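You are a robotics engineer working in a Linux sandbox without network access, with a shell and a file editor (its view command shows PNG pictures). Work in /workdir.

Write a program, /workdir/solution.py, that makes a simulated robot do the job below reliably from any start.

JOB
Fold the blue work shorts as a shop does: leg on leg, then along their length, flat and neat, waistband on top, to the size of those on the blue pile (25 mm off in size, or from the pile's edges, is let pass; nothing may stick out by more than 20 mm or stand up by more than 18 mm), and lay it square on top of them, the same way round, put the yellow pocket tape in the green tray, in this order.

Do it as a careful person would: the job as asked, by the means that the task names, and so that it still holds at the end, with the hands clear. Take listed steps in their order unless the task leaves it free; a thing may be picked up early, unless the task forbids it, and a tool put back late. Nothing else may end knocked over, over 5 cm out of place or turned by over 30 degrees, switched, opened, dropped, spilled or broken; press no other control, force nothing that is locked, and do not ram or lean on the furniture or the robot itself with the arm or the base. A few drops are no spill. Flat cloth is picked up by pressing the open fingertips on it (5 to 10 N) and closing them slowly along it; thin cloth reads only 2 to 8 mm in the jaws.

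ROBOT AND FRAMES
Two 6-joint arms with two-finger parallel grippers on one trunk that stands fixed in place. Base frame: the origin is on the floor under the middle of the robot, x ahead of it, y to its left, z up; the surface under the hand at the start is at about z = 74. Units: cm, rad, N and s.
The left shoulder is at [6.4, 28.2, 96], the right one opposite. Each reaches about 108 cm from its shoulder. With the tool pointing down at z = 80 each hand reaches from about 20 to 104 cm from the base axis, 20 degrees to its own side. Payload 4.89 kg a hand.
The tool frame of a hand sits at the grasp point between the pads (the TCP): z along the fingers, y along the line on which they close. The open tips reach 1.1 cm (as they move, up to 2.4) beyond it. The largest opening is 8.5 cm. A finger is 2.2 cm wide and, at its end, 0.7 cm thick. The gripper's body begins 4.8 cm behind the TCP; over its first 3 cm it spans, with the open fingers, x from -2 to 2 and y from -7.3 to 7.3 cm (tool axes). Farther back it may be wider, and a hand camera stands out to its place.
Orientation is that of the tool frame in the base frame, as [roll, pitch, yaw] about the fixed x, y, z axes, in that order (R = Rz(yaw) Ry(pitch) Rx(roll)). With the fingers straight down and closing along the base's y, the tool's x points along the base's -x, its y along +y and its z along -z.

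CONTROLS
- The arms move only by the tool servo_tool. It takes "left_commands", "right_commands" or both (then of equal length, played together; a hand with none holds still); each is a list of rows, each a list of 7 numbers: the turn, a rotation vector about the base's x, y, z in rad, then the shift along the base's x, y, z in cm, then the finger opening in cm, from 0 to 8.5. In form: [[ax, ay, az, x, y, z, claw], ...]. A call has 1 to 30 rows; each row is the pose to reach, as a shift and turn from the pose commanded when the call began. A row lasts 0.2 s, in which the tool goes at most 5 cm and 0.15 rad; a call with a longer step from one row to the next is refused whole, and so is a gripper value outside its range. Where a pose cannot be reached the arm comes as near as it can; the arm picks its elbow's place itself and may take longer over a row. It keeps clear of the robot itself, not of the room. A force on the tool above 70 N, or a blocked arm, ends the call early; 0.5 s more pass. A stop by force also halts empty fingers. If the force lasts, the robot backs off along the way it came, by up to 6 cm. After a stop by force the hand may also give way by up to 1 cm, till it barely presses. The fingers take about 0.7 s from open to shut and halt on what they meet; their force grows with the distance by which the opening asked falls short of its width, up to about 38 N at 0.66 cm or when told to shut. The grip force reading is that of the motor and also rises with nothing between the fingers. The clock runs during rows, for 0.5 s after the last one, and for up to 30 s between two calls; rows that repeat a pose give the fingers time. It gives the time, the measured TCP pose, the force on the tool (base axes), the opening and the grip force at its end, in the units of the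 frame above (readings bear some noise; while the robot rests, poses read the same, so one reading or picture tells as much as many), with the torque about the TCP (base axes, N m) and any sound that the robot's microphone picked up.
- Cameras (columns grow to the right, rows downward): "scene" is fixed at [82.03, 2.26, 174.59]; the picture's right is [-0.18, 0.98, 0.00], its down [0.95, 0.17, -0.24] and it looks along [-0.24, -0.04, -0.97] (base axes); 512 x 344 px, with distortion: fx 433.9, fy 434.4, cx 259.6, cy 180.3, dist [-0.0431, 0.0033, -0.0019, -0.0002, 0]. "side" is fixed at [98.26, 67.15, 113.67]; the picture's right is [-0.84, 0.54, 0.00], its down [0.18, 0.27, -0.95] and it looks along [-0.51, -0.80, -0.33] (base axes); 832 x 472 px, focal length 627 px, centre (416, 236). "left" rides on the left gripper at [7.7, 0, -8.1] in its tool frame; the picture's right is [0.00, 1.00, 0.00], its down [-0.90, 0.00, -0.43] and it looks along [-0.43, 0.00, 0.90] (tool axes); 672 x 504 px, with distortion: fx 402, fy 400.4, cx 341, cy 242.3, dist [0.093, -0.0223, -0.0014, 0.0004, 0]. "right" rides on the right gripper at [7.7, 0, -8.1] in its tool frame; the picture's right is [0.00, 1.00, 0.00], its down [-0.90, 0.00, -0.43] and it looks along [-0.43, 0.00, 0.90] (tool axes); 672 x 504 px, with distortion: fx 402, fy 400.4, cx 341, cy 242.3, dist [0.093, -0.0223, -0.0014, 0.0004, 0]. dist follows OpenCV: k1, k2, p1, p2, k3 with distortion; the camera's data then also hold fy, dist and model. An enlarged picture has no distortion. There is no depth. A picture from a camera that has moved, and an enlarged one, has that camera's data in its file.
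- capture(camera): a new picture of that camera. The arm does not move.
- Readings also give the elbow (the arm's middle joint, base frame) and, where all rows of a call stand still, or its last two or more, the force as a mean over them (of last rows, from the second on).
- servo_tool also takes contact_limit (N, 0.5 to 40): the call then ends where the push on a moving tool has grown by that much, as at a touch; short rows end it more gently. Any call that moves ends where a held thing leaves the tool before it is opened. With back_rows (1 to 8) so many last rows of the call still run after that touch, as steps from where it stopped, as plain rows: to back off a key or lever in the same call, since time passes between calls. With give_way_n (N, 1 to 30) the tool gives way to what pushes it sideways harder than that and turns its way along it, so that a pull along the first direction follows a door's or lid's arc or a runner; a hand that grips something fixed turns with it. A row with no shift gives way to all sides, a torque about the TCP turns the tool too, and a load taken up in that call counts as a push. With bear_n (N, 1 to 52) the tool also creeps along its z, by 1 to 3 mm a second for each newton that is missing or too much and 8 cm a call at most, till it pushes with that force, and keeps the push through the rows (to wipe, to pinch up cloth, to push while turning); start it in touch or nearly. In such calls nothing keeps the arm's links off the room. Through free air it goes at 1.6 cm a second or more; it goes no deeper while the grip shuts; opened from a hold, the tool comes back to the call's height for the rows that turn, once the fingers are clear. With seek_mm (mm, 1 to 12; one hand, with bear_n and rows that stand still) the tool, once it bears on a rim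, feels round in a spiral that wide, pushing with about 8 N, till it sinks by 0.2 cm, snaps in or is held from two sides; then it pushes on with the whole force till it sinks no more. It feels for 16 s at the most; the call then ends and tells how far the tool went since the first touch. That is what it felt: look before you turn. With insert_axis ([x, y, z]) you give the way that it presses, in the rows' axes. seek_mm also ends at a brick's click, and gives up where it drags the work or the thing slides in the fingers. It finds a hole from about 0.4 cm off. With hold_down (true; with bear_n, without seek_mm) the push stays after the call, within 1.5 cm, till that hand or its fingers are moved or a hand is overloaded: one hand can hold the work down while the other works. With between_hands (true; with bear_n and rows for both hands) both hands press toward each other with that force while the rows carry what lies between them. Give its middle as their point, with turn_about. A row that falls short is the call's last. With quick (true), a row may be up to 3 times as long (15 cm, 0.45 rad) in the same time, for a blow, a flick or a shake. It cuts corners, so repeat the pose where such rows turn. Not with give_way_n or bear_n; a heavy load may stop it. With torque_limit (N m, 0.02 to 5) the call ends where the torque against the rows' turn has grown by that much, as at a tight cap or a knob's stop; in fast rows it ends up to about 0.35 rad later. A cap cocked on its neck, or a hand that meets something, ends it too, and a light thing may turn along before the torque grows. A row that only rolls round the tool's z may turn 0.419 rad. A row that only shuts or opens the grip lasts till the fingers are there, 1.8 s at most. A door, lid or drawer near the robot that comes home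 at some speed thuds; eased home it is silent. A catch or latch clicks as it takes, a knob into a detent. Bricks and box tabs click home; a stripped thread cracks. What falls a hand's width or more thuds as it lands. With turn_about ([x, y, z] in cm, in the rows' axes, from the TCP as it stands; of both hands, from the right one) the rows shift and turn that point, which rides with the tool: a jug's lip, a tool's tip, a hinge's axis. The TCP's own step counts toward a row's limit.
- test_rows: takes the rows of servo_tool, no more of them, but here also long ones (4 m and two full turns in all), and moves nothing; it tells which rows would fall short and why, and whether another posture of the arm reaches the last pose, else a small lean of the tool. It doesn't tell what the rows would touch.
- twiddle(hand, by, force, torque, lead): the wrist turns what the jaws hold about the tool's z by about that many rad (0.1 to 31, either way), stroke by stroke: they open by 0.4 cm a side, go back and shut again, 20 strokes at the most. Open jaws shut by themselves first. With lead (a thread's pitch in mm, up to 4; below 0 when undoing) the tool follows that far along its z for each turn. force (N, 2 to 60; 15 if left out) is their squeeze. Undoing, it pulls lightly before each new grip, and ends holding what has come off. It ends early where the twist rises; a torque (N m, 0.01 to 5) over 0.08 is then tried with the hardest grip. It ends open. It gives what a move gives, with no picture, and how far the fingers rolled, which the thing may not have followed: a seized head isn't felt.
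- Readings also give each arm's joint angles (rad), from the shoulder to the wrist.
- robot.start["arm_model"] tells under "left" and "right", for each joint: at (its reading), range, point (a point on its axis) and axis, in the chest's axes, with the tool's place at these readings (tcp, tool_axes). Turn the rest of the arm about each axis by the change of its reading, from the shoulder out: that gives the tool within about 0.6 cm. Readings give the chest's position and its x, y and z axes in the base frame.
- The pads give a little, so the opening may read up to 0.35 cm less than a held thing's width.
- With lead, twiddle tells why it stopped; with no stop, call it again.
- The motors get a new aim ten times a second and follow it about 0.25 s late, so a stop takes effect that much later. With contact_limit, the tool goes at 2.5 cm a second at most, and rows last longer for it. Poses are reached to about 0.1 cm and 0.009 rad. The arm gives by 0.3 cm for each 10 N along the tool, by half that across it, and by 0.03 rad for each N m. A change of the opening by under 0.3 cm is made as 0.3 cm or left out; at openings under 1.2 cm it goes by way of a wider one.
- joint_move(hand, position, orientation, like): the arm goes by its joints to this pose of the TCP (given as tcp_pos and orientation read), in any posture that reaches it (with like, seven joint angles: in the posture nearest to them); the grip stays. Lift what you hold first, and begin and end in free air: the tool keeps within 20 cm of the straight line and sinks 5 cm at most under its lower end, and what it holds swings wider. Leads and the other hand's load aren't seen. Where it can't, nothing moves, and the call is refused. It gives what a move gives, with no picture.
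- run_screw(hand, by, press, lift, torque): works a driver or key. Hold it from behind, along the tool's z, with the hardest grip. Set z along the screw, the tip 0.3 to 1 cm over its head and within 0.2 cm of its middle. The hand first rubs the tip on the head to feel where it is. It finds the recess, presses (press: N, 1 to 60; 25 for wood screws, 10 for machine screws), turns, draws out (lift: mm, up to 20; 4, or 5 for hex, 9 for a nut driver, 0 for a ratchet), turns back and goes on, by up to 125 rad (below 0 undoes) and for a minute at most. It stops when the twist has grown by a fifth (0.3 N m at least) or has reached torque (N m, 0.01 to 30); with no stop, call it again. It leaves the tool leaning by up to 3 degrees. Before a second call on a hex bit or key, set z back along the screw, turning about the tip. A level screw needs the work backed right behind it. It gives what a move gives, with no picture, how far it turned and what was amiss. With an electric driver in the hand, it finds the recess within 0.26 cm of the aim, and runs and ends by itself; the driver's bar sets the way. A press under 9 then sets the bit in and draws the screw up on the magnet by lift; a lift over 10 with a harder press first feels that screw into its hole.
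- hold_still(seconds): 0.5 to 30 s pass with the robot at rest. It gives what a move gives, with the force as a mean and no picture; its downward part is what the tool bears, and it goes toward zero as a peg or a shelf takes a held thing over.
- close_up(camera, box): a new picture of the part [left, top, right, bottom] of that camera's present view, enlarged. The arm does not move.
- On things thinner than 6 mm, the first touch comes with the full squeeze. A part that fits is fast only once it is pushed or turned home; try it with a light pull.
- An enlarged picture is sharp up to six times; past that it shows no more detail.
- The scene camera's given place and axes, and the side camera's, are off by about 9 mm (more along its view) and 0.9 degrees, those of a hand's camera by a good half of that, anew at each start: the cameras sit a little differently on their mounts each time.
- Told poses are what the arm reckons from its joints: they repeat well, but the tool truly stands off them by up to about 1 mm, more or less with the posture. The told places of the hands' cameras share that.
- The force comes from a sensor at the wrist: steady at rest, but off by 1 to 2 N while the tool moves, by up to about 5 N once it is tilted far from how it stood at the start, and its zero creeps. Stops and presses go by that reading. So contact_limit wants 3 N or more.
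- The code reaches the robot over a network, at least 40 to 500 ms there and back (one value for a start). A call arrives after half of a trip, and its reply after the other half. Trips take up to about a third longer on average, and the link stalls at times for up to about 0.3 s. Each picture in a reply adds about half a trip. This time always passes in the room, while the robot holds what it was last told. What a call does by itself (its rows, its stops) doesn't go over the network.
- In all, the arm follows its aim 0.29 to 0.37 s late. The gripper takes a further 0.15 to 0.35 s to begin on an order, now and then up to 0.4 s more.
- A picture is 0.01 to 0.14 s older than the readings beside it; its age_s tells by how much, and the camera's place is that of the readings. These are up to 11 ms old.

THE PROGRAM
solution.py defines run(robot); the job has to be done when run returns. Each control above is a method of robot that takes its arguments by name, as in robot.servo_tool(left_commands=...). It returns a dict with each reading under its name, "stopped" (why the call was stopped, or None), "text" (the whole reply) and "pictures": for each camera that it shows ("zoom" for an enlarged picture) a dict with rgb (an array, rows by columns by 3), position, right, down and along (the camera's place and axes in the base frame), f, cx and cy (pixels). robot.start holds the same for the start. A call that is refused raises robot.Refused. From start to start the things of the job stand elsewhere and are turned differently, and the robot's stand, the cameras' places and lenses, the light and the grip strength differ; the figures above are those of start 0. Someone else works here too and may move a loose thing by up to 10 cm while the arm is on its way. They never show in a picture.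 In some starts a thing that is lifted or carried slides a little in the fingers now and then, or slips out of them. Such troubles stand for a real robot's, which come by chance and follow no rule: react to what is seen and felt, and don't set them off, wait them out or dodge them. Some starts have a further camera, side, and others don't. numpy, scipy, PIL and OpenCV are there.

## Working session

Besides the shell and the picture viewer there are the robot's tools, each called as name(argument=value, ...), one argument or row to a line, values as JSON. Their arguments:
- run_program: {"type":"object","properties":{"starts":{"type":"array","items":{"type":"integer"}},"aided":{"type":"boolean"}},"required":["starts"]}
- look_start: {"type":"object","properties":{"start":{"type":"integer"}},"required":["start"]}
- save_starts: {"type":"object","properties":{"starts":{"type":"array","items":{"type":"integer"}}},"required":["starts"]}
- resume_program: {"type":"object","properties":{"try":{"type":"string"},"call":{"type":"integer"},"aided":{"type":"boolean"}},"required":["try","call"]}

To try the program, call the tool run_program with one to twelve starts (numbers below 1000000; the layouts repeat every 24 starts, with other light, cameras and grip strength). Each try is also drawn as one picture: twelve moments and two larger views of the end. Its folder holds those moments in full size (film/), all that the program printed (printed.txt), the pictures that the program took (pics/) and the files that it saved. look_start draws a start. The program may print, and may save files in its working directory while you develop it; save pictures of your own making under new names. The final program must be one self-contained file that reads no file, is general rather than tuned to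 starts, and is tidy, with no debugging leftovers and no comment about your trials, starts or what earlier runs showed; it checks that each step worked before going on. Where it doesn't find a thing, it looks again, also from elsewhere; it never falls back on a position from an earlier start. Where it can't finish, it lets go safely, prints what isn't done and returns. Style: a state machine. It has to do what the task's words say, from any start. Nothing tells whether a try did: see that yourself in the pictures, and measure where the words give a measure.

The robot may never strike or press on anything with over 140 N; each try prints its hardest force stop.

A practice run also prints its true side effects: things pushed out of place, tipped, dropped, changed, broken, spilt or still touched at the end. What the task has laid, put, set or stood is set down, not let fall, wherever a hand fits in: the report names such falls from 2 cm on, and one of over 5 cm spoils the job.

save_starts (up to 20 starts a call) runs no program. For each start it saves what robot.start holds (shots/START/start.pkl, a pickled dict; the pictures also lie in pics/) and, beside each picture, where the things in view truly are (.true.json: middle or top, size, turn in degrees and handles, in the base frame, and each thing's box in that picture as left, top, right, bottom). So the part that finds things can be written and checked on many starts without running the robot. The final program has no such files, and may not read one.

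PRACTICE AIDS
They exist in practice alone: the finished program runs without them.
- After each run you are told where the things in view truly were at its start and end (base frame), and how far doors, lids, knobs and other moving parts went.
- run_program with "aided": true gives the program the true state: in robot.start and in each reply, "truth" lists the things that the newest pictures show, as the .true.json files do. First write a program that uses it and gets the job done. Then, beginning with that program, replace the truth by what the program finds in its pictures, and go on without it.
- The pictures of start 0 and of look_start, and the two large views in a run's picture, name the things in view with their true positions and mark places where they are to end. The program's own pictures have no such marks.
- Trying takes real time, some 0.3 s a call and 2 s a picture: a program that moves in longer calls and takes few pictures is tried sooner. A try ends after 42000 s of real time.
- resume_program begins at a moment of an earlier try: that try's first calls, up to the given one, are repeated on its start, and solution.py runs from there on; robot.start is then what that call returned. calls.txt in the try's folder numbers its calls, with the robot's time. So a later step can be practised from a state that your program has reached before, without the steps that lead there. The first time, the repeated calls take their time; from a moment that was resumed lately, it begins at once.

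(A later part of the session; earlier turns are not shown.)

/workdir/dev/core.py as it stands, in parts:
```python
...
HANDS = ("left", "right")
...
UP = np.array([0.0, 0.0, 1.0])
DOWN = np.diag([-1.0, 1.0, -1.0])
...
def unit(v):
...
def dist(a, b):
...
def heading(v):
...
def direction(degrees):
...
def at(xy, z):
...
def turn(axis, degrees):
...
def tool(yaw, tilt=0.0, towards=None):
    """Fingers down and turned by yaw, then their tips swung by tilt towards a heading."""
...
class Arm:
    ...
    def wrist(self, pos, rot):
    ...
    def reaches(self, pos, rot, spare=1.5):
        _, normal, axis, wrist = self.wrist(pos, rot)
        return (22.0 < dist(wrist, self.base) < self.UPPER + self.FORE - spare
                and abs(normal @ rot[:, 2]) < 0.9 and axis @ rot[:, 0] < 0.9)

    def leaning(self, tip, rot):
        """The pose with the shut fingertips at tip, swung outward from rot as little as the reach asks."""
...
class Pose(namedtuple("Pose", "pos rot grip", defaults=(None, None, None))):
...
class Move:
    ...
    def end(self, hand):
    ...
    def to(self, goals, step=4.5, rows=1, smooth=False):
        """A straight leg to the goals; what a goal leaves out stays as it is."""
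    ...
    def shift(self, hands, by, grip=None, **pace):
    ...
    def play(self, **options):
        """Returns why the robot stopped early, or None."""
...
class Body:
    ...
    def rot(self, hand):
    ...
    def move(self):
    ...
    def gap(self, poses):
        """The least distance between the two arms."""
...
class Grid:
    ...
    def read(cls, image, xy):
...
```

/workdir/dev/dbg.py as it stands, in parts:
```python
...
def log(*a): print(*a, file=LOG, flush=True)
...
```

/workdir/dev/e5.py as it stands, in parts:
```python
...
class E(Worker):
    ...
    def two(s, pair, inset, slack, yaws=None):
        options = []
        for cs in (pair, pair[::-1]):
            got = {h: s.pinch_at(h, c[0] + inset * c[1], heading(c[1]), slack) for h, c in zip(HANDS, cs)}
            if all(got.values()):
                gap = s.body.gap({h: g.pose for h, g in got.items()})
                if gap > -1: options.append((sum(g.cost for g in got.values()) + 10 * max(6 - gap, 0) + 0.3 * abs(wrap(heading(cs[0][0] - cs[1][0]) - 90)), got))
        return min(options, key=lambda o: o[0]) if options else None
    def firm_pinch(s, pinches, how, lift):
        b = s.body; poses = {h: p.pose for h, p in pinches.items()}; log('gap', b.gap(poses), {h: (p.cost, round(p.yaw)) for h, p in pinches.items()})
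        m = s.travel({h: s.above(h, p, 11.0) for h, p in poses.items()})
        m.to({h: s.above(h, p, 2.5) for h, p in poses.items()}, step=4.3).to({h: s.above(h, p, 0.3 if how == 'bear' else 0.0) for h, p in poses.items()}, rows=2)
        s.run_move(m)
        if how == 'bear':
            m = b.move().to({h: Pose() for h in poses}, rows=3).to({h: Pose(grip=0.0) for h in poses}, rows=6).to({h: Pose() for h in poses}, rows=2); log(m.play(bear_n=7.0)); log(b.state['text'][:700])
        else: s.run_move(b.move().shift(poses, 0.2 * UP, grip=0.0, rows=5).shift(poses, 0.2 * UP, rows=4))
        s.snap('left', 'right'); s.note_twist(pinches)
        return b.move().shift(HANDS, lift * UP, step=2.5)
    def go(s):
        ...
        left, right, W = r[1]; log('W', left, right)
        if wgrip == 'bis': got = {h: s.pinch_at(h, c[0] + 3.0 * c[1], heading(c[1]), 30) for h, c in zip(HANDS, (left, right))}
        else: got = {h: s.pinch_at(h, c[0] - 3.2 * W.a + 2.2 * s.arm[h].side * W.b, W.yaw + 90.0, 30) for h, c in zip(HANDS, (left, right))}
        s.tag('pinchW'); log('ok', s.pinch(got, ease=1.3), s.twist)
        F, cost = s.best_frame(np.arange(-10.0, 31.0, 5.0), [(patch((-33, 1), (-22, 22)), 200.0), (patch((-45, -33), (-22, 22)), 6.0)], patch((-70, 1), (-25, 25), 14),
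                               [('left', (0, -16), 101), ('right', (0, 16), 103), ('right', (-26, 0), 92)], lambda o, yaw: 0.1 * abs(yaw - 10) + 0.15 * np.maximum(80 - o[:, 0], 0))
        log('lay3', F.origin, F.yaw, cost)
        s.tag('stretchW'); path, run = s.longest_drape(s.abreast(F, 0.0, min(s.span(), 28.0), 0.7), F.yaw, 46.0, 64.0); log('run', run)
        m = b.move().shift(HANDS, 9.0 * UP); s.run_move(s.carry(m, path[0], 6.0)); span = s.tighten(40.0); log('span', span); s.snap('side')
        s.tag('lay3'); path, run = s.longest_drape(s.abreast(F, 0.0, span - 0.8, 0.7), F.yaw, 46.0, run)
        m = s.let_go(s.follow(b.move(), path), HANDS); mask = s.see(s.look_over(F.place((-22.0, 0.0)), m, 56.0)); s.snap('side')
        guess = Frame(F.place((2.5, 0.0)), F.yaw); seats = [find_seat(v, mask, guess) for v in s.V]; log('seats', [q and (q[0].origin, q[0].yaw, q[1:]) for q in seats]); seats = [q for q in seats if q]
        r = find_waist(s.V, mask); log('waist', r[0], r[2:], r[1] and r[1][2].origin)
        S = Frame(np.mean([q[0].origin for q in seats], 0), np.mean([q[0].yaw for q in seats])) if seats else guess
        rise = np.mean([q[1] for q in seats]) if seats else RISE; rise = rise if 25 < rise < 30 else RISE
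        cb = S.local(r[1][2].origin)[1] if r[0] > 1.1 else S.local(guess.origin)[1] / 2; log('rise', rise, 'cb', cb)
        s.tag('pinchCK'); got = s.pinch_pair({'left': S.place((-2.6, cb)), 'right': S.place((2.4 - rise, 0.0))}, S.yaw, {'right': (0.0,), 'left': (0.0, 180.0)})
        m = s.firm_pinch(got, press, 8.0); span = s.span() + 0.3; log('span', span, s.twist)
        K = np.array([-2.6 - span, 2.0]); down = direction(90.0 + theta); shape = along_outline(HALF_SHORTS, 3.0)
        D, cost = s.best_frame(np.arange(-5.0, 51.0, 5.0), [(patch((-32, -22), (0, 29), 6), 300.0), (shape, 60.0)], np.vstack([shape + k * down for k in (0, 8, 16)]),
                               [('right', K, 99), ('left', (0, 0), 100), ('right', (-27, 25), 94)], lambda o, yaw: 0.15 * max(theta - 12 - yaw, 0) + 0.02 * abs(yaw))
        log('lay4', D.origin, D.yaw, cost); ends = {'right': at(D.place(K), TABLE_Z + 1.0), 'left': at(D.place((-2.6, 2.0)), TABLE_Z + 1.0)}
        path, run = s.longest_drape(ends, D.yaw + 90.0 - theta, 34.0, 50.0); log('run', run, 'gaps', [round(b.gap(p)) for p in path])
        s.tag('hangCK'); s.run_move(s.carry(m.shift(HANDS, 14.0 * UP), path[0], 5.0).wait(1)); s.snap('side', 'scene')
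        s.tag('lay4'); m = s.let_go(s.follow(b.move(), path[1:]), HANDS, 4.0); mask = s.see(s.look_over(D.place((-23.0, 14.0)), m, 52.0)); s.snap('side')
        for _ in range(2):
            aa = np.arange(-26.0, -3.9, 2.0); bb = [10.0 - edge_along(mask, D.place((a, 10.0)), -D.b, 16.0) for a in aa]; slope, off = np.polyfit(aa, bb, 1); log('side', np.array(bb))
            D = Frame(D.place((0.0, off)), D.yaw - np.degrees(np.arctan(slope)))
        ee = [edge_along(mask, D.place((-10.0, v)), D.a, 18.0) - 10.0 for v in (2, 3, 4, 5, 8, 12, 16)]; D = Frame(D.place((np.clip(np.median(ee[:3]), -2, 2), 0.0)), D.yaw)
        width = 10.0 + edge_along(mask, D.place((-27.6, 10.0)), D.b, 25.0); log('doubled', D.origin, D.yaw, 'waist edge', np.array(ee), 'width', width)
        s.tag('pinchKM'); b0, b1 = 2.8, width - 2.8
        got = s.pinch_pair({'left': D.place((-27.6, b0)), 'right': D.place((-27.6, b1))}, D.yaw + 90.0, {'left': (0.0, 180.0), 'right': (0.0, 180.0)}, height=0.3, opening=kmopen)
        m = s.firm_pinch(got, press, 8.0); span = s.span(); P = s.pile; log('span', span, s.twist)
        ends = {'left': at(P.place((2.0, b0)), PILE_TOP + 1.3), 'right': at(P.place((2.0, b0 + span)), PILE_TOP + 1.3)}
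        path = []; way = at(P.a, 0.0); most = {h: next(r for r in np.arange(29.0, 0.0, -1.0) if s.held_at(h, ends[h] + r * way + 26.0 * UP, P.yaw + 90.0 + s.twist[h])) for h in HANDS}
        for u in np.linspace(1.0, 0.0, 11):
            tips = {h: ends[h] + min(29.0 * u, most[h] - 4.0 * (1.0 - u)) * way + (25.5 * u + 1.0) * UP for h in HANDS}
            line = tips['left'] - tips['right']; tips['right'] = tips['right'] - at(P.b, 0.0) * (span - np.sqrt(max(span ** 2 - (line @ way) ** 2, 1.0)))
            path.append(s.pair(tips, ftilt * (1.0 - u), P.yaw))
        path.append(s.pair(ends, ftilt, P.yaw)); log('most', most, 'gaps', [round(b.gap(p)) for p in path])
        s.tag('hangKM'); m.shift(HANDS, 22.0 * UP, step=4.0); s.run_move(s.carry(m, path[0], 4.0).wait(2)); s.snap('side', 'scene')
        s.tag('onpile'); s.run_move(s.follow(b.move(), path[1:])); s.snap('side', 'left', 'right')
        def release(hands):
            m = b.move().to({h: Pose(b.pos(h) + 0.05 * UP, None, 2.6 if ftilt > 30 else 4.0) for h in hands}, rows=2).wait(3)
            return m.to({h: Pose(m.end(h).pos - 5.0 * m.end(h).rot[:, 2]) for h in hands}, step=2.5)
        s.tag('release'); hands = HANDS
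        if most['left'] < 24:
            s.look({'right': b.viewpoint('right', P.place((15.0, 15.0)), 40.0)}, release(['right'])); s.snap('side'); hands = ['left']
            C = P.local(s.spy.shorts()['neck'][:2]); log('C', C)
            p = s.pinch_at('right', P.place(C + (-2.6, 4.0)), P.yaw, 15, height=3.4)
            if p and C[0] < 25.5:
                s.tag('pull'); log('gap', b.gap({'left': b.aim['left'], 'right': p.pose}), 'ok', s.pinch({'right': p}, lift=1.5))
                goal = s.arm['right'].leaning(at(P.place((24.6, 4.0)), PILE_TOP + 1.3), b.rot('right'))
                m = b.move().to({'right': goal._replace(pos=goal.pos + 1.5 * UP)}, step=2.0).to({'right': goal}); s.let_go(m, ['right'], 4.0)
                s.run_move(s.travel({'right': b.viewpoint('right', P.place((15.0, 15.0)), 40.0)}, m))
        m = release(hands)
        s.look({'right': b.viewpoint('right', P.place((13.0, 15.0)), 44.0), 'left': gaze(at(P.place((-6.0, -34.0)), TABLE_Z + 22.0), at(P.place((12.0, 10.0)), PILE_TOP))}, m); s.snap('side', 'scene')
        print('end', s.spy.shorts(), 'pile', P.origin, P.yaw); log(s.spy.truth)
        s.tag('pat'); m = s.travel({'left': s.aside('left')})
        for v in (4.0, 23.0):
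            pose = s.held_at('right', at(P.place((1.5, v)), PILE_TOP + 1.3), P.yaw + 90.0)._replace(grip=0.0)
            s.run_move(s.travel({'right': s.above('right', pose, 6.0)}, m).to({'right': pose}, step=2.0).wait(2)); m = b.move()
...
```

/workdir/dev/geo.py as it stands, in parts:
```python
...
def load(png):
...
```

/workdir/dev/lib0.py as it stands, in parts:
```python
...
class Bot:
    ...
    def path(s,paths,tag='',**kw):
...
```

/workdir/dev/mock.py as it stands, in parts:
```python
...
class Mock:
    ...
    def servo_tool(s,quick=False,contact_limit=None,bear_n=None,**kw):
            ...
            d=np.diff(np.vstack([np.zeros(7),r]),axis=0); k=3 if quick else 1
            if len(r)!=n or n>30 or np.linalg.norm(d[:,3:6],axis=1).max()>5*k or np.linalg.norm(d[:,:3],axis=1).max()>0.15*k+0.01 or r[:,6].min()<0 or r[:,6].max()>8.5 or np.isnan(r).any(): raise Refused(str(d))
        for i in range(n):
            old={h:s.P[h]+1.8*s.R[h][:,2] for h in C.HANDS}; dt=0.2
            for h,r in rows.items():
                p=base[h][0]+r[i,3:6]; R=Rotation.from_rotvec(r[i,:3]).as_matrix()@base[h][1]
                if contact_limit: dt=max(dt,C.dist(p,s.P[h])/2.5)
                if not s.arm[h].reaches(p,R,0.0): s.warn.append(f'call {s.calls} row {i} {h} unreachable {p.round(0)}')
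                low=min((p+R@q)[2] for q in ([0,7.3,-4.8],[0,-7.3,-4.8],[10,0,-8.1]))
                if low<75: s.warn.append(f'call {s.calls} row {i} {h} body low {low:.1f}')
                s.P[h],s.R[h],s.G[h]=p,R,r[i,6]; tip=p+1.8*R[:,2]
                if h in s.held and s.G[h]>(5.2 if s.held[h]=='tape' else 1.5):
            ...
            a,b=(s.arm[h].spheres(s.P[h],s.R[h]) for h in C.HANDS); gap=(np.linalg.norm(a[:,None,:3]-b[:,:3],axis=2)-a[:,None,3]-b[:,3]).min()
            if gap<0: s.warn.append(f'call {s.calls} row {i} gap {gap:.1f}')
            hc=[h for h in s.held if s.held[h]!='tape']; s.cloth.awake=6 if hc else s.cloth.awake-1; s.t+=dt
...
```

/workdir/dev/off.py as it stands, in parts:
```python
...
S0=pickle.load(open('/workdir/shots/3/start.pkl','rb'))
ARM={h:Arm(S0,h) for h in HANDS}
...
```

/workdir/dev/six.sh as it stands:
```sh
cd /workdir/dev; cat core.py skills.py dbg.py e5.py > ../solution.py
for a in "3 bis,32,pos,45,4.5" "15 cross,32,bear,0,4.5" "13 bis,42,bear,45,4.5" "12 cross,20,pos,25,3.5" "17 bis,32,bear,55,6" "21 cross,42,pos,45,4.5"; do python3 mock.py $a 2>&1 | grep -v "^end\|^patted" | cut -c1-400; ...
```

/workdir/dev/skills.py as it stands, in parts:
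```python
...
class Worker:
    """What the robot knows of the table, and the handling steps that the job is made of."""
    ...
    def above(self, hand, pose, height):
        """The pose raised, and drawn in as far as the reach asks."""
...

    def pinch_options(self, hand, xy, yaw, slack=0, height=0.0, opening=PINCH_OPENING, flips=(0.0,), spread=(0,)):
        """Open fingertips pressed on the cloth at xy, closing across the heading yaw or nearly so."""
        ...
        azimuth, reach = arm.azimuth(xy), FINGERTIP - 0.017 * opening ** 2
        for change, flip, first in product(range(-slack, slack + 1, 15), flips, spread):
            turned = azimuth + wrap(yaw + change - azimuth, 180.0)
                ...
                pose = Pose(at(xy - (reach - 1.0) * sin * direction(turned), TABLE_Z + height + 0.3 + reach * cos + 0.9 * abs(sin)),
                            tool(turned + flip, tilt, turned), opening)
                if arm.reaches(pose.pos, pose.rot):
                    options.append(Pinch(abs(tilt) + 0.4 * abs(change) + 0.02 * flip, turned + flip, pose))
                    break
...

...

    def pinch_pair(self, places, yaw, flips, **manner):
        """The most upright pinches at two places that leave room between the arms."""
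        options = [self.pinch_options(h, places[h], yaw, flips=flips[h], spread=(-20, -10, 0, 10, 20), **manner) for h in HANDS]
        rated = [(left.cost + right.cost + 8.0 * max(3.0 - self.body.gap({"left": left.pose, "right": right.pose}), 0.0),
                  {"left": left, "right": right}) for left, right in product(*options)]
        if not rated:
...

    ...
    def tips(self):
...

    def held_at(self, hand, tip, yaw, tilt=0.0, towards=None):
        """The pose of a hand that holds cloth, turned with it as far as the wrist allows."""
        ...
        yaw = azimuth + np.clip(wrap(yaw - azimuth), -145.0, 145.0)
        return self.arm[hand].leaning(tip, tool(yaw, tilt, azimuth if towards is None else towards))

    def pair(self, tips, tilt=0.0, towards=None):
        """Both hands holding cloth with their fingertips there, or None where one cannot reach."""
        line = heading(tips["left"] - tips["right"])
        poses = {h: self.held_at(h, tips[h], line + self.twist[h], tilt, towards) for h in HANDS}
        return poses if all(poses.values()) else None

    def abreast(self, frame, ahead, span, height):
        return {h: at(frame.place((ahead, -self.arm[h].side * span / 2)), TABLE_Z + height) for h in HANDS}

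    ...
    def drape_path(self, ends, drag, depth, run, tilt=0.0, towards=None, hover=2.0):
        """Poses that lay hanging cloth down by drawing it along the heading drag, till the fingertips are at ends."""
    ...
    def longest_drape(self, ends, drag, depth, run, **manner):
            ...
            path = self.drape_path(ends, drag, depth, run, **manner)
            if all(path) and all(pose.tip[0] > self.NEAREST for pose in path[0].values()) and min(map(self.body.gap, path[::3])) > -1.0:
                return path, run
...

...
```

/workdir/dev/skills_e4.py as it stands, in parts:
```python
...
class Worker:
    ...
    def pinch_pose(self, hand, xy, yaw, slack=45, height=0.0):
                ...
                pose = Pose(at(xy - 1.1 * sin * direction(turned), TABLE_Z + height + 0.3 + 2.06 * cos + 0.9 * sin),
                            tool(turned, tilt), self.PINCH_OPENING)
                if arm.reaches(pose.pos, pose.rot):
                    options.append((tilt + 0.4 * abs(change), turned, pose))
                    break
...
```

```bash
cd /workdir/dev; python3 - <<'EOF'
s=open('skills.py').read()
s=s.replace('''        line = heading(tips["left"] - tips["right"])
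        poses = {h: self.held_at(h, tips[h], line + self.twist[h], tilt, towards) for h in HANDS}
''','''        line = tips["left"] - tips["right"]
        if abs(unit(line)[2]) > 0.02:
            tilt, towards = np.degrees(np.arcsin(unit(line)[2])), heading(line)
        poses = {h: self.held_at(h, tips[h], heading(line) + self.twist[h], tilt, towards) for h in HANDS}
''')
open('skills.py','w').write(s)
EOF
cat core.py skills.py dbg.py e5.py > ../solution.py; cat > r2.py <<'EOF'
import sys,pickle,importlib.util,numpy as np
spec=importlib.util.spec_from_file_location('sol','/workdir/solution.py'); sol=importlib.util.module_from_spec(spec); spec.loader.exec_module(sol)
class R: start=pickle.load(open('/workdir/shots/3/start.pkl','rb'))
w=sol.Worker(R); w.twist={'left':0,'right':0}
for th in (20,32,42):
  print('theta',th)
  for yaw in (0,10,20,30,45):
    row=[]
    for x,y in ((55,30),(62,25),(62,33),(72,25),(72,33)):
        K=np.array([x,y],float); ends={'right':sol.at(K,75),'left':sol.at(K+24*sol.direction(yaw),75)}
        for run in (36,48):
            p=w.drape_path(ends,yaw+90-th,34,run)
            row.append('%3d%3d'%(w.body.gap(p[0]),min(w.body.gap(q) for q in p)) if all(p) else '   -  ')
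        row.append('|')
    print('%4d'%yaw,' '.join(row))
EOF
cd /tmp; python3 /workdir/dev/r2.py
```

```text
theta 20
   0  -1 -2   0 -2 |  -3 -3  -3 -3 |  -1 -1  -2 -2 |  -7 -7  -6 -6 |  -5 -5  -6 -6 |
  10   0 -2  -1 -2 |  -3 -3  -3 -3 |  -1 -2  -3 -3 |  -6 -6  -7 -7 |  -7 -7  -5 -6 |
  20   0 -2   0 -2 |  -2 -2  -3 -3 |  -3 -3  -2 -2 |  -5 -5    -   |  -5 -6  -7 -7 |
  30   0 -2   0 -1 |  -1 -1    -   |  -2 -2  -2 -2 |    -      -   |  -5 -5    -   |
  45   1  0   1  0 |   0  0    -   |   0  0    -   |    -      -   |    -      -   |
theta 32
   0  -1 -4   0 -4 |  -1 -3  -1 -3 |  -1 -4  -1 -4 |  -1 -3  -2 -3 |  -1 -2  -1 -2 |
  10  -1 -3   0 -3 |  -1 -3  -2 -3 |  -1 -3   0 -3 |  -3 -3  -5 -5 |  -1 -1  -3 -3 |
  20   0 -3   0 -3 |  -1 -3  -3 -3 |  -1 -3  -1 -3 |  -6 -6  -6 -6 |  -4 -4  -5 -5 |
  30   0 -3   0 -3 |  -2 -2  -3 -3 |   0 -3  -2 -3 |  -5 -5    -   |  -5 -5  -6 -6 |
  45   0 -2   0 -1 |  -1 -1    -   |  -1 -2  -3 -3 |    -      -   |  -4 -4    -   |
theta 42
   0  -4 -6  -3 -6 |  -2 -4  -1 -4 |  -4 -5  -3 -5 |  -1 -4  -1 -4 |    -    -2 -4 |
  10  -1 -4  -1 -4 |  -1 -4  -1 -4 |  -1 -4  -1 -4 |  -1 -4  -1 -4 |    -    -1 -3 |
  20  -1 -4   0 -4 |  -1 -4   0 -4 |  -1 -4   0 -4 |  -1 -4  -3 -4 |  -1 -2  -1 -4 |
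  30   0 -4   0 -4 |   0 -4  -2 -4 |  -1 -4   0 -4 |  -3 -4  -6 -6 |  -1 -3  -4 -4 |
  45   0 -3   0 -3 |  -1 -2  -4 -4 |   0 -3  -2 -3 |  -6 -6    -   |  -4 -4    -   |
```

```bash
cd /workdir/dev; cat > e6.py <<'EOF'
def run(robot):
    w = Worker(robot); b = w.body; rng = np.random.default_rng(int(robot.start['left_tcp_pos'][0] * 100)); out = []
    home = {h: Pose(np.array([55.0, 32.0 * w.arm[h].side, 125.0]), DOWN, 0.0) for h in HANDS}
    b.move().to(home, step=10.0).play()
    while len(out) < 70:
        mid = np.array([rng.uniform(50, 90), rng.uniform(-25, 35), rng.uniform(84, 112)]); line = rng.uniform(-20, 150); incl = rng.choice([0, 0, 30]); span = rng.uniform(17, 26)
        half = at(direction(line) * np.cos(np.radians(incl)), np.sin(np.radians(incl))) * span / 2
        w.twist = {'left': rng.choice([0.0, 180.0]), 'right': rng.choice([0.0, 180.0])}
        p = w.pair({'left': mid + half, 'right': mid - half})
        if not p or not -8 < b.gap(p) < 3: continue
        out_dir = at(unit(unit(direction(line)) + (0, 0.6)), 0.0)
        pre = {h: Pose(p[h].pos + w.arm[h].side * out_dir * 12, p[h].rot) for h in HANDS}
        rows = {h + '_commands': [[*Rotation.from_matrix(q[h].rot @ b.aim[h].rot.T).as_rotvec(), *(q[h].pos - b.aim[h].pos), 0.0] for q in (pre, p)] for h in HANDS}
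        try: r = robot.test_rows(**{k: np.round(v, 4).tolist() for k, v in rows.items()})['text']
        except robot.Refused as e: r = 'refused ' + str(e)
        out.append((p and {h: tuple(p[h]) for h in HANDS}, b.gap(p), r)); log('%.1f' % b.gap(p), mid, round(line), incl, r[:400].replace('\n', ' '))
    pickle.dump(out, open('gaps.pkl', 'wb'))
EOF
cat core.py skills.py dbg.py e6.py > ../solution.py
```

```text
(no output)
```

run_program(
  starts=[3,15,13],
)

```text
start 3: the program ran to its end; ended at 19 s after 71 calls; force stops 0; side effects: none; picture: runs/008_start3/film.png
truly, at the start (base frame, cm): blue work shorts middle [76.5, -0.6, 76.6], its own corners (two of the hem, then the upper outer ends) [[80.3, 6.5, 74.1], [78.5, -11.1, 74.1], [76.2, 0.5, 76.1], [79.3, 1.0, 76.8]], the middle of its top edge [81.5, 5.8, 76.4], 21% lying open; yellow pocket tape middle [70.3, 31.2, 75.4], turned 158.0 degrees; green tray top [55.5, -36.0, 74.4], turned -90.0 degrees; green tray middle [55.5, -36.0, 75.2], turned -90.0 degrees; folded blue work shorts middle [85.7, -34.5, 76.4], turned -90.0 degrees; folded blue work shorts middle [84.9, -34.6, 74.8], turned -93.0 degrees
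truly, at the end (base frame, cm): blue work shorts middle [76.5, -0.6, 76.6], its own corners (two of the hem, then the upper outer ends) [[80.3, 6.5, 74.1], [78.5, -11.1, 74.1], [76.2, 0.5, 76.1], [79.3, 1.0, 76.8]], the middle of its top edge [81.5, 5.8, 76.4], 21% lying open; yellow pocket tape middle [70.3, 31.2, 75.4], turned 158.0 degrees; green tray top [55.5, -36.0, 74.4], turned -90.0 degrees

start 15: the program ran to its end; ended at 32 s after 71 calls; force stops 0; side effects: none; picture: runs/008_start15/film.png
truly, at the start (base frame, cm): blue work shorts middle [74.2, 2.3, 76.6], its own corners (two of the hem, then the upper outer ends) [[77.2, 9.8, 74.1], [77.4, -7.8, 74.1], [73.8, 3.4, 76.1], [76.8, 4.3, 76.8]], the middle of its top edge [78.5, 9.3, 76.4], 21% lying open; yellow pocket tape middle [61.9, 26.0, 75.4], turned -39.0 degrees; green tray top [60.5, -36.0, 74.4], turned -90.0 degrees; folded blue work shorts middle [82.1, -30.8, 76.4], turned -89.0 degrees; green tray middle [60.5, -36.0, 75.2], turned -90.0 degrees; folded blue work shorts middle [81.3, -31.0, 74.8], turned -92.0 degrees
truly, at the end (base frame, cm): blue work shorts middle [74.2, 2.3, 76.6], its own corners (two of the hem, then the upper outer ends) [[77.2, 9.8, 74.1], [77.4, -7.8, 74.1], [73.8, 3.4, 76.1], [76.8, 4.3, 76.8]], the middle of its top edge [78.5, 9.3, 76.4], 21% lying open; yellow pocket tape middle [61.9, 26.0, 75.4], turned -39.0 degrees; green tray top [60.5, -36.0, 74.4], turned -90.0 degrees

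start 13: the program ran to its end; ended at 9 s after 71 calls; force stops 0; side effects: none; picture: runs/008_start13/film.png
truly, at the start (base frame, cm): blue work shorts middle [81.3, 4.2, 76.6], its own corners (two of the hem, then the upper outer ends) [[81.6, 12.3, 74.1], [87.8, -4.2, 74.1], [80.5, 5.1, 76.1], [83.1, 7.0, 76.8]], the middle of its top edge [83.0, 12.3, 76.4], 21% lying open; yellow pocket tape middle [54.1, 13.7, 75.4], turned 41.0 degrees; green tray top [55.5, -36.0, 74.4], turned -90.0 degrees; green tray middle [55.5, -36.0, 75.2], turned -90.0 degrees; folded blue work shorts middle [84.9, -35.3, 76.4], turned -98.0 degrees; folded blue work shorts middle [84.4, -34.6, 74.8], turned -100.0 degrees
truly, at the end (base frame, cm): blue work shorts middle [81.3, 4.2, 76.6], its own corners (two of the hem, then the upper outer ends) [[81.6, 12.3, 74.1], [87.8, -4.2, 74.1], [80.5, 5.1, 76.1], [83.1, 7.0, 76.8]], the middle of its top edge [83.0, 12.3, 76.4], 21% lying open; yellow pocket tape middle [54.1, 13.7, 75.4], turned 41.0 degrees; green tray top [55.5, -36.0, 74.4], turned -90.0 degrees
```

```bash
cd /workdir/runs; cat 008_start*/log.txt | grep -v "#" | sort -n | cut -c1-260 | awk 'NR%6==0' | head -40; cat 008_start*/log.txt | grep -v "#" | awk '{g=int($1+8.999)-8; n[g]++; if ($0 ~ /other arm|meet|itself/) m[g]++} END {for (g in n) print g, n[g], m[g]}' | sort -n
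```

```text
-6.7 [77.4 19.6 85.8] 72 0 every row is in reach
-6.0 [66.6  7.3 87.8] -5 0 left hand would fall short: row 2 (row 2: the arm would meet the other arm; short by 0.5 cm and 0.0 rad; another posture of the arm reaches the last pose)
-5.6 [55.8 -7.5 93.6] -9 0 right hand would fall short: row 2 (row 2: the arm would meet the other arm; short by 0.9 cm and 0.0 rad; another posture of the arm reaches the last pose)
-5.4 [52.6 -5.9 94.4] -11 0 left hand would fall short: row 2 (row 2: the arm would meet the other arm; short by 0.5 cm and 0.0 rad; another posture of the arm reaches the last pose)
-5.1 [53.9 12.4 90. ] 54 0 every row is in reach
-4.8 [ 75.3 -13.   84.7] 27 0 every row is in reach
-4.4 [54.9 23.3 97. ] 5 30 every row is in reach
-4.2 [69.8 31.8 90.6] 23 0 every row is in reach
-3.6 [ 61.7  33.3 103.6] 6 0 right hand would fall short: row 1, 2 (row 1: joint 6 at its end (1 is at the shoulder); short by 13.8 cm and 0.681 rad; no clear posture reaches the last pose from here; it does with the tool turned by [0.262, 0.035, 0.035] rad ab
-3.2 [ 78.7 -24.1 110.9] 35 30 every row is in reach
-3.0 [ 54.5 -21.1  86. ] -8 30 left hand would fall short: row 1, 2 (row 1: joint 6 at its end (1 is at the shoulder); short by 9.8 cm and 0.506 rad; another posture of the arm reaches the last pose) right hand would fall short: row 1 (row 1: the arm would mee
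-2.4 [89.9 16.3 95.6] -18 30 left hand would fall short: row 1, 2 (row 1: joint 3 at its end (1 is at the shoulder); short by 10.4 cm and 0.087 rad; another posture of the arm reaches the last pose) right hand would fall short: row 1 (row 1: the arm would meet
-2.1 [85.2 -6.8 96.9] 15 30 left hand would fall short: row 1 (row 1: joint 3 at its end (1 is at the shoulder); short by 2.1 cm and 0.087 rad; another posture of the arm reaches the last pose)
-1.9 [67.7 31.4 91.8] -15 0 left hand would fall short: row 1 (row 1: the arm would meet the other arm; short by 6.1 cm and 0.314 rad; another posture of the arm reaches the last pose) right hand would fall short: row 1 (row 1: the arm would meet the other arm
-1.3 [ 54.4  11.5 102.8] 136 0 every row is in reach
-1.1 [ 64.5  16.9 112. ] -14 30 left hand would fall short: row 1 (row 1: the arm would meet the other arm; short by 3.9 cm and 0.07 rad; another posture of the arm reaches the last pose) right hand would fall short: row 1 (row 1: the arm would meet the other 
-0.9 [ 79.   25.  104.3] -12 0 left hand would fall short: row 1, 2 (row 1: joint 3 at its end (1 is at the shoulder); short by 10.8 cm and 0.052 rad; another posture of the arm reaches the last pose) right hand would fall short: row 1, 2 (row 1: the arm would
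-0.7 [82.  20.4 88.1] 97 0 every row is in reach
-0.4 [74.5 16.6 99.7] 52 30 every row is in reach
-0.1 [57.2  5.3 98.2] 118 0 every row is in reach
0.0 [ 66.5 -23.7  93.2] 51 0 every row is in reach
0.1 [51.   6.  91.1] 31 0 right hand would fall short: row 1, 2 (row 1: joint 6 at its end (1 is at the shoulder); short by 7.0 cm and 0.506 rad; another posture of the arm reaches the last pose)
0.2 [71.5 -6.4 99.4] 54 30 every row is in reach
0.4 [64.2  1.4 86.2] 16 30 every row is in reach
0.6 [ 56.5   7.8 105.8] 122 0 every row is in reach
0.8 [57.9 -6.4 86.5] 146 30 every row is in reach
1.1 [ 53.3 -11.9  87.5] 21 0 every row is in reach
1.2 [52.7 26.9 91.2] 75 0 every row is in reach
1.4 [ 70.8  15.2 106.6] 57 30 every row is in reach
1.8 [ 51.2  -4.8 103.5] 29 0 every row is in reach
1.8 [73.  32.6 85.4] 35 0 right hand would fall short: row 1, 2 (row 1: joint 6 at its end (1 is at the shoulder); short by 11.0 cm and 0.559 rad; another posture of the arm reaches the last pose)
2.3 [ 53.9 -14.3 102.7] 20 0 every row is in reach
2.5 [77.7 22.2 87.7] 134 30 every row is in reach
2.7 [ 62.5 -20.8  91.5] 24 0 every row is in reach
3.0 [ 53.   -6.1 100.7] 124 30 every row is in reach
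-8 1 1
-7 3 
-6 8 3
-5 20 4
-4 18 
-3 17 3
-2 15 2
-1 17 2
0 29 3
1 33 
2 29 1
3 20 
```

```bash
cd /workdir/dev; cat > r4.py <<'EOF'
from off import *
print({h:[np.round(r,2).tolist() for r in S0['arm_model'][h]['range']] for h in HANDS}); print(S0['arm_model']['left']['at'],S0['arm_model']['right']['at'])
rows=[]
for n in (3,15,13):
    for p,g,r in pickle.load(open(glob.glob(f'/workdir/runs/008_start{n}/**/gaps.pkl',recursive=True)[0],'rb')):
        rel={}
        for h in HANDS:
            pos,rot=p[h][:2]; c,nrm,ax,wr=ARM[h].wrist(pos,rot); rel[h]=round(np.degrees(np.arctan2(np.cross(ax,rot[:,0])@rot[:,2],ax@rot[:,0])))
        rows.append((g,rel,r,p))
for g,rel,r,p in sorted(rows,key=lambda x:x[0]):
    if 'row 2:' in r and 'meet' in r.split('row 2:')[1][:50]: print('%.1f'%g,rel,p['left'][0],p['right'][0],re.findall(r'row 2: [^;]*;[^;]*',r))
for h in HANDS:
    ok=sorted(rel[h]%360 for g,rel,r,p in rows if not re.search(h+r' hand[^(]*\(row \d: joint 6',r)); bad=sorted(rel[h]%360 for g,rel,r,p in rows if re.search(h+r' hand[^(]*\(row \d: joint 6',r))
    print(h,'ok',ok[:8],ok[-8:],'bad',bad)
EOF
python3 r4.py | cut -c1-330
```

```text
{'left': [[-2.97, 2.97], [-1.66, 1.95], [0.0, 0.0], [0.03, 2.86], [-1.15, 4.76], [-2.97, 2.97], [-3.05, 3.05]], 'right': [[-2.97, 2.97], [-1.66, 1.95], [0.0, 0.0], [0.03, 2.86], [-1.15, 4.76], [-2.97, 2.97], [-3.05, 3.05]]}
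[-0.07924, 0.25237, 0.0, 1.40063, 1.65318, 1.57149, -0.07889] [0.03665, 0.24836, 0.0, 1.6167, 1.86558, 1.57062, 0.03665]
-8.0 {'left': 171, 'right': -126} [ 62.1  -0.2 107.9] [ 45.4   4.9 107.9] ['row 2: the arm would meet the other arm; short by 2.0 cm and 0.0 rad', 'row 2: the arm would meet the other arm; short by 1.0 cm and 0.0 rad']
-6.3 {'left': 169, 'right': -145} [74.6 26.4 88.9] [55.7 23.6 88.9] ['row 2: the arm would meet the other arm; short by 1.0 cm and 0.0 rad']
-6.0 {'left': 168, 'right': 39} [76.1  6.4 90.2] [57.   8.1 90.2] ['row 2: the arm would meet the other arm; short by 0.5 cm and 0.0 rad']
-5.7 {'left': -35, 'right': 39} [67.2 -6.7 89.2] [49.1 -3.3 89.2] ['row 2: the arm would meet the other arm; short by 0.8 cm and 0.0 rad']
-5.6 {'left': 158, 'right': -144} [64.5 -8.8 96. ] [47.1 -6.1 96. ] ['row 2: the arm would meet the other arm; short by 0.9 cm and 0.0 rad']
-5.4 {'left': 159, 'right': -138} [61.5 -7.7 96.8] [43.6 -4.2 96.8] ['row 2: the arm would meet the other arm; short by 0.5 cm and 0.0 rad']
left ok [27, 28, 28, 28, 29, 30, 31, 31] [325, 325, 325, 325, 325, 325, 325, 325] bad [321, 323, 323, 324]
right ok [35, 35, 35, 35, 35, 35, 35, 35] [325, 325, 325, 325, 325, 325, 325, 325] bad [35, 35, 35, 35, 35, 35, 35, 36, 36, 37, 39, 40, 43, 44, 46, 47]
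```

```bash
cd /workdir/dev; python3 - <<'EOF'
s=open('skills.py').read()
s=s.replace("flips=(0.0,), spread=(0,)","spread=(0,)").replace("for change, flip, first in product(range(-slack, slack + 1, 15), flips, spread):","for change, first in product(range(-slack, slack + 1, 15), spread):")
s=s.replace("tool(turned + flip, tilt, turned)","tool(turned, tilt)").replace(" + 0.02 * flip, turned + flip, pose",", turned, pose")
s=s.replace("def pinch_pair(self, places, yaw, flips, **manner)","def pinch_pair(self, places, yaw, **manner)").replace("flips=flips[h], ","")
s=s.replace("8.0 * max(3.0 - self.body.gap({\"left\": left.pose, \"right\": right.pose}), 0.0)","8.0 * max(-self.body.gap({\"left\": left.pose, \"right\": right.pose}), 0.0)")
a=s.index("        line = tips[\"left\"] - tips[\"right\"]"); b=s.index("    def abreast")
s=s[:a]+'''        line, found = tips["left"] - tips["right"], None
        if abs(unit(line)[2]) > 0.02:
            tilt, towards = np.degrees(np.arcsin(unit(line)[2])), heading(line)
        for apart in range(0, 31, 6):
            poses = {h: self.held_at(h, tips[h], heading(line) + self.twist[h], tilt, towards,
                                     turn(np.cross(UP, line), self.arm[h].side * apart)) for h in HANDS}
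            if not all(poses.values()):
                break
            found = poses
            if self.body.gap(poses) > -1.5:
                break
        return found

'''+s[b:]
s=s.replace("def held_at(self, hand, tip, yaw, tilt=0.0, towards=None):","def held_at(self, hand, tip, yaw, tilt=0.0, towards=None, lean=np.eye(3)):")
s=s.replace("leaning(tip, tool(yaw, tilt, azimuth if","leaning(tip, lean @ tool(yaw, tilt, azimuth if")
s=s.replace("min(map(self.body.gap, path[::3])) > -1.0","min(map(self.body.gap, path[::3])) > -3.5")
open('skills.py','w').write(s)
s=open('e5.py').read()
s=s.replace(", {'right': (0.0,), 'left': (0.0, 180.0)})",")").replace(", {'left': (0.0, 180.0), 'right': (0.0, 180.0)}","")
s=s.replace("if gap > -1: options.append((sum(g.cost for g in got.values()) + 10 * max(6 - gap, 0)","if gap > -3: options.append((sum(g.cost for g in got.values()) + 10 * max(2 - gap, 0)")
open('e5.py','w').write(s)
s=open('mock.py').read(); s=s.replace("if gap<0:","if gap<-3.5:")
s=s.replace("                low=min(","""                ax=s.arm[h].wrist(p,R)[2]
                if ax@R[:,0]>0.98: s.warn.append(f'call {s.calls} row {i} {h} joint6')
                low=min(""")
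open('mock.py','w').write(s)
EOF
bash six.sh
```

```text
bis 32.0 pos 45.0 4.5
start 3 t 169 warnings 14 ['call 33 row 14 overstretch 2.7', 'call 33 row 16 overstretch 2.7', 'call 33 row 18 overstretch 2.7', 'call 46 row 7 left unreachable [92.  9. 99.]', 'call 70 row 1 overstretch 3.6', 'call 70 row 3 overstretch 5.7']
lay2 [57. 14.] 0.0
lay3 [93. 10.] 0.0 1.2875764735879294
run 58.0
gap 0.5690952938740566 {'left': (5.0, -3), 'right': (10.0, -3)}
lay4 [83. 42.] 35.0 1.0292121945010866
run 48.0 gaps [-1, 0, 1, -1, 1, 0, 0, 0, -1, -1, -1, 4, 4, 3, 3, 3, -1, 1, 1]
doubled [84.8 36.2] 26.2049937843452 waist edge [-2.3 -2.5 -2.5 -2.6 -4.1 -5.8 -6.7] width 28.0
gap 4.709180806557516 {'left': (0.0, -64), 'right': (0.0, -64)}
most {'left': (20.0), 'right': (29.0)} gaps [9, 10, 11, 11, 9, 8, 6, 5, 5, 5, 5, 5]
C [19.  7.]
gap 4.314560247290286 ok True
cross 32.0 bear 0.0 4.5
start 15 t 136 warnings 3 ['call 38 row 5 left unreachable [96. 17. 92.]', 'call 38 row 6 left unreachable [96. 17. 95.]', 'call 38 row 7 left unreachable [96. 17. 99.]']
lay2 [57. 18.] 0.0
lay3 [95. 18.] 10.0 4.092927685232336
run 60.0
gap 0.5537334125702316 {'left': (5.0, -1), 'right': (10.0, -1)}
lay4 [95. 44.] 20.0 4.303493640764168
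run 50.0 gaps [-1, 1, 1, -1, -1, -1, 4, 4, 4, 4, 4, 4, 4, -1, 3, 2, -1, 3, 7, 8]
doubled [95.2 37.9] 10.515478304230447 waist edge [-2.5 -2.6 -2.8 -3.  -3.3 -3.  -4.3] width 28.8
gap 10.2 {'left': (0.0, -79), 'right': (0.0, 101)}
most {'left': (27.0), 'right': (29.0)} gaps [18, 18, 17, 16, 15, 14, 13, 12, 11, 10, 10, 10]
bis 42.0 bear 45.0 4.5
start 13 t 150 warnings 17 ['call 25 row 13 overstretch 3.4', 'call 25 row 16 overstretch 3.4', 'call 38 row 6 left unreachable [92.  7. 95.]', 'call 62 row 1 overstretch 4.6', 'call 62 row 4 overstretch 9.6', 'call 62 row 7 overstretch 14.9']
lay2 [57. 14.] 0.0
lay3 [93. 10.] 0.0 1.2806462405944146
run 58.0
gap 0.3879782099020943 {'left': (5.0, 0), 'right': (10.0, 0)}
lay4 [81. 44.] 40.0 1.5705394501487189
run 50.0 gaps [1, 0, 0, 1, 1, 0, 0, 0, -1, -1, -1, -1, 4, 4, 3, 2, 3, -1, 0, 2, 2]
doubled [85.9 33.5] 11.71263323731985 waist edge [-4.7 -5.2 -5.4 -5.6 -6.2 -6.3 -5.8] width 35.0
gap 16.400000000000002 {'left': (0.0, -78), 'right': (0.0, 102)}
most {'left': (18.0), 'right': (29.0)} gaps [21, 22, 23, 21, 20, 18, 17, 16, 16, 16, 16, 16]
C [12.2  4.9]
gap -1.3399675627607808 ok True
cross 20.0 pos 25.0 3.5
start 12 t 164 warnings 21 ['call 32 row 14 overstretch 4.3', 'call 32 row 18 overstretch 4.3', 'call 33 row 0 overstretch 2.8', 'call 33 row 4 overstretch 2.6', 'call 68 row 1 overstretch 3.6', 'call 68 row 5 overstretch 7.6']
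lay2 [57. 14.] 0.0
lay3 [93. 10.] 0.0 1.287178303696475
run 58.0
gap 0.5168234057830237 {'left': (5.0, 0), 'right': (10.0, 0)}
lay4 [89. 40.] 25.0 1.1056393736510977
run 46.0 gaps [-1, -1, -1, 0, 0, -1, 0, -1, -1, -1, -1, 4, 4, 3, 4, 1, 1]
doubled [89.3 37.3] 22.107280454374017 waist edge [-0.9 -0.6 -1.  -1.2 -2.1 -4.2 -5.1] width 27.1
gap 8.5 {'left': (0.0, -68), 'right': (0.0, 112)}
most {'left': (16.0), 'right': (29.0)} gaps [15, 16, 16, 16, 14, 13, 11, 10, 9, 8, 8, 8]
C [19.6  5.1]
gap 1.0221745346396425 ok True
bis 32.0 bear 55.0 6.0
start 17 t 135 warnings 9 ['call 25 row 13 overstretch 4.6', 'call 25 row 14 overstretch 4.6', 'call 25 row 15 overstretch 4.6', 'call 25 row 16 overstretch 4.6', 'call 25 row 17 overstretch 4.6', 'call 25 row 18 overstretch 3.8']
lay2 [51. 22.] 0.0
lay3 [93. 16.] 0.0 3.26661813141071
run 58.0
gap 0.8513233420803843 {'left': (5.0, 8), 'right': (10.0, 8)}
lay4 [93. 40.] 10.0 3.724670766157282
run 50.0 gaps [-1, -1, 4, 4, 4, 4, 4, 4, 4, 4, 4, -1, -1, -1, 3, 2, 2, 1, 4, 4]
doubled [91.7 37.8] 9.16865679858094 waist edge [-1.5 -1.7 -1.8 -2.2 -3.  -4.6 -6. ] width 26.7
gap 8.099999999999994 {'left': (0.0, -81), 'right': (0.0, 99)}
most {'left': (29.0), 'right': (29.0)} gaps [13, 12, 10, 8, 7, 7, 7, 7, 7, 7, 7, 7]
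cross 42.0 pos 45.0 4.5
start 21 t 137 warnings 6 ['call 58 row 5 right unreachable [ 54. -48.  82.]', 'call 58 row 6 right unreachable [ 53. -48.  84.]', 'call 58 row 7 right unreachable [ 49. -48.  85.]', 'call 58 row 8 right unreachable [ 45. -47.  87.]', 'call 58 row 9 right unreachable [ 41. -47.  88.]', 'call 58 row 10 right unreachable [ 46. -45.  91.]']
lay2 [45. 14.] 0.0
lay3 [83. 16.] 10.0 0.0
run 46.0
gap -0.8620507628389866 {'left': (0.0, 16), 'right': (0.0, 16)}
lay4 [71. 42.] 30.0 0.6
run 50.0 gaps [1, 1, 1, 0, 0, -1, -1, 4, 4, 4, 3, 3, 3, 2, 1, 1, 2, 3, -1, -1]
doubled [73.1 34.6] 9.412361404287136 waist edge [-4.  -4.7 -5.1 -5.3 -5.  -5.4 -5.6] width 31.700000000000003
gap 13.100000000000001 {'left': (0.0, -81), 'right': (0.0, 99)}
most {'left': (29.0), 'right': (29.0)} gaps [20, 17, 15, 13, 12, 12, 11, 11, 11, 11, 9, 9]
```

```bash
cd /workdir/dev; python3 - <<'EOF'
s=open('core.py').read()
s=s.replace("22.0 < dist(wrist, self.base)","17.0 < dist(wrist, self.base)")
open('core.py','w').write(s)
s=open('skills.py').read()
s=s.replace('''    def abreast(''','''    def lift(self, move, height, step=4.5):
        """Raises both hands' fingertips straight up."""
        return move.to({h: self.arm[h].leaning(move.end(h).tip + height * UP, move.end(h).rot) or self.above(h, move.end(h), height)
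                        for h in HANDS}, step=step)

    def abreast(''')
open('skills.py','w').write(s)
s=open('e5.py').read()
s=s.replace("return b.move().shift(HANDS, lift * UP, step=2.5)","return s.lift(b.move(), lift, 2.5)").replace("m = b.move().shift(HANDS, 9.0 * UP);","m = s.lift(b.move(), 9.0);")
s=s.replace("m.shift(HANDS, 14.0 * UP)","s.lift(m, 14.0)").replace("m.shift(HANDS, 22.0 * UP, step=4.0)","s.lift(m, 22.0, 4.0)")
s=s.replace("theta, 34.0, 50.0)","theta, 34.0, 38.0 if ftilt == 55 else 50.0)")
s=s.replace("""m = b.move().to({'right': goal._replace(pos=goal.pos + 1.5 * UP)}, step=2.0).to({'right': goal}); s.let_go""",
 """b.move().to({'right': goal._replace(pos=goal.pos + 0.7 * UP)}, step=1.0).play(contact_limit=4.0); m = b.move(); s.let_go""")
open('e5.py','w').write(s)
EOF
bash six.sh | grep "start\|rror"
```

```text
start 3 t 169 warnings 5 ['call 33 row 14 overstretch 2.7', 'call 33 row 15 overstretch 2.7', 'call 33 row 16 overstretch 2.7', 'call 33 row 17 overstretch 2.7', 'call 33 row 18 overstretch 2.7']
start 15 t 136 warnings 2 ['call 38 row 7 gap -3.6', 'call 38 row 8 gap -3.6']
start 13 t 150 warnings 9 ['call 25 row 13 overstretch 3.4', 'call 25 row 14 overstretch 3.4', 'call 25 row 15 overstretch 3.4', 'call 25 row 16 overstretch 3.4', 'call 25 row 17 overstretch 3.4', 'call 38 row 7 gap -4.0']
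start 12 t 164 warnings 13 ['call 32 row 14 overstretch 4.3', 'call 32 row 16 overstretch 4.3', 'call 32 row 18 overstretch 4.3', 'call 32 row 20 overstretch 3.3', 'call 33 row 0 overstretch 2.8', 'call 33 row 2 overstretch 2.8']
start 17 t 135 warnings 7 ['call 25 row 13 overstretch 4.6', 'call 25 row 14 overstretch 4.6', 'call 25 row 15 overstretch 4.6', 'call 25 row 16 overstretch 4.6', 'call 25 row 17 overstretch 4.6', 'call 25 row 18 overstretch 3.8']
start 21 t 137 warnings 0 []
```

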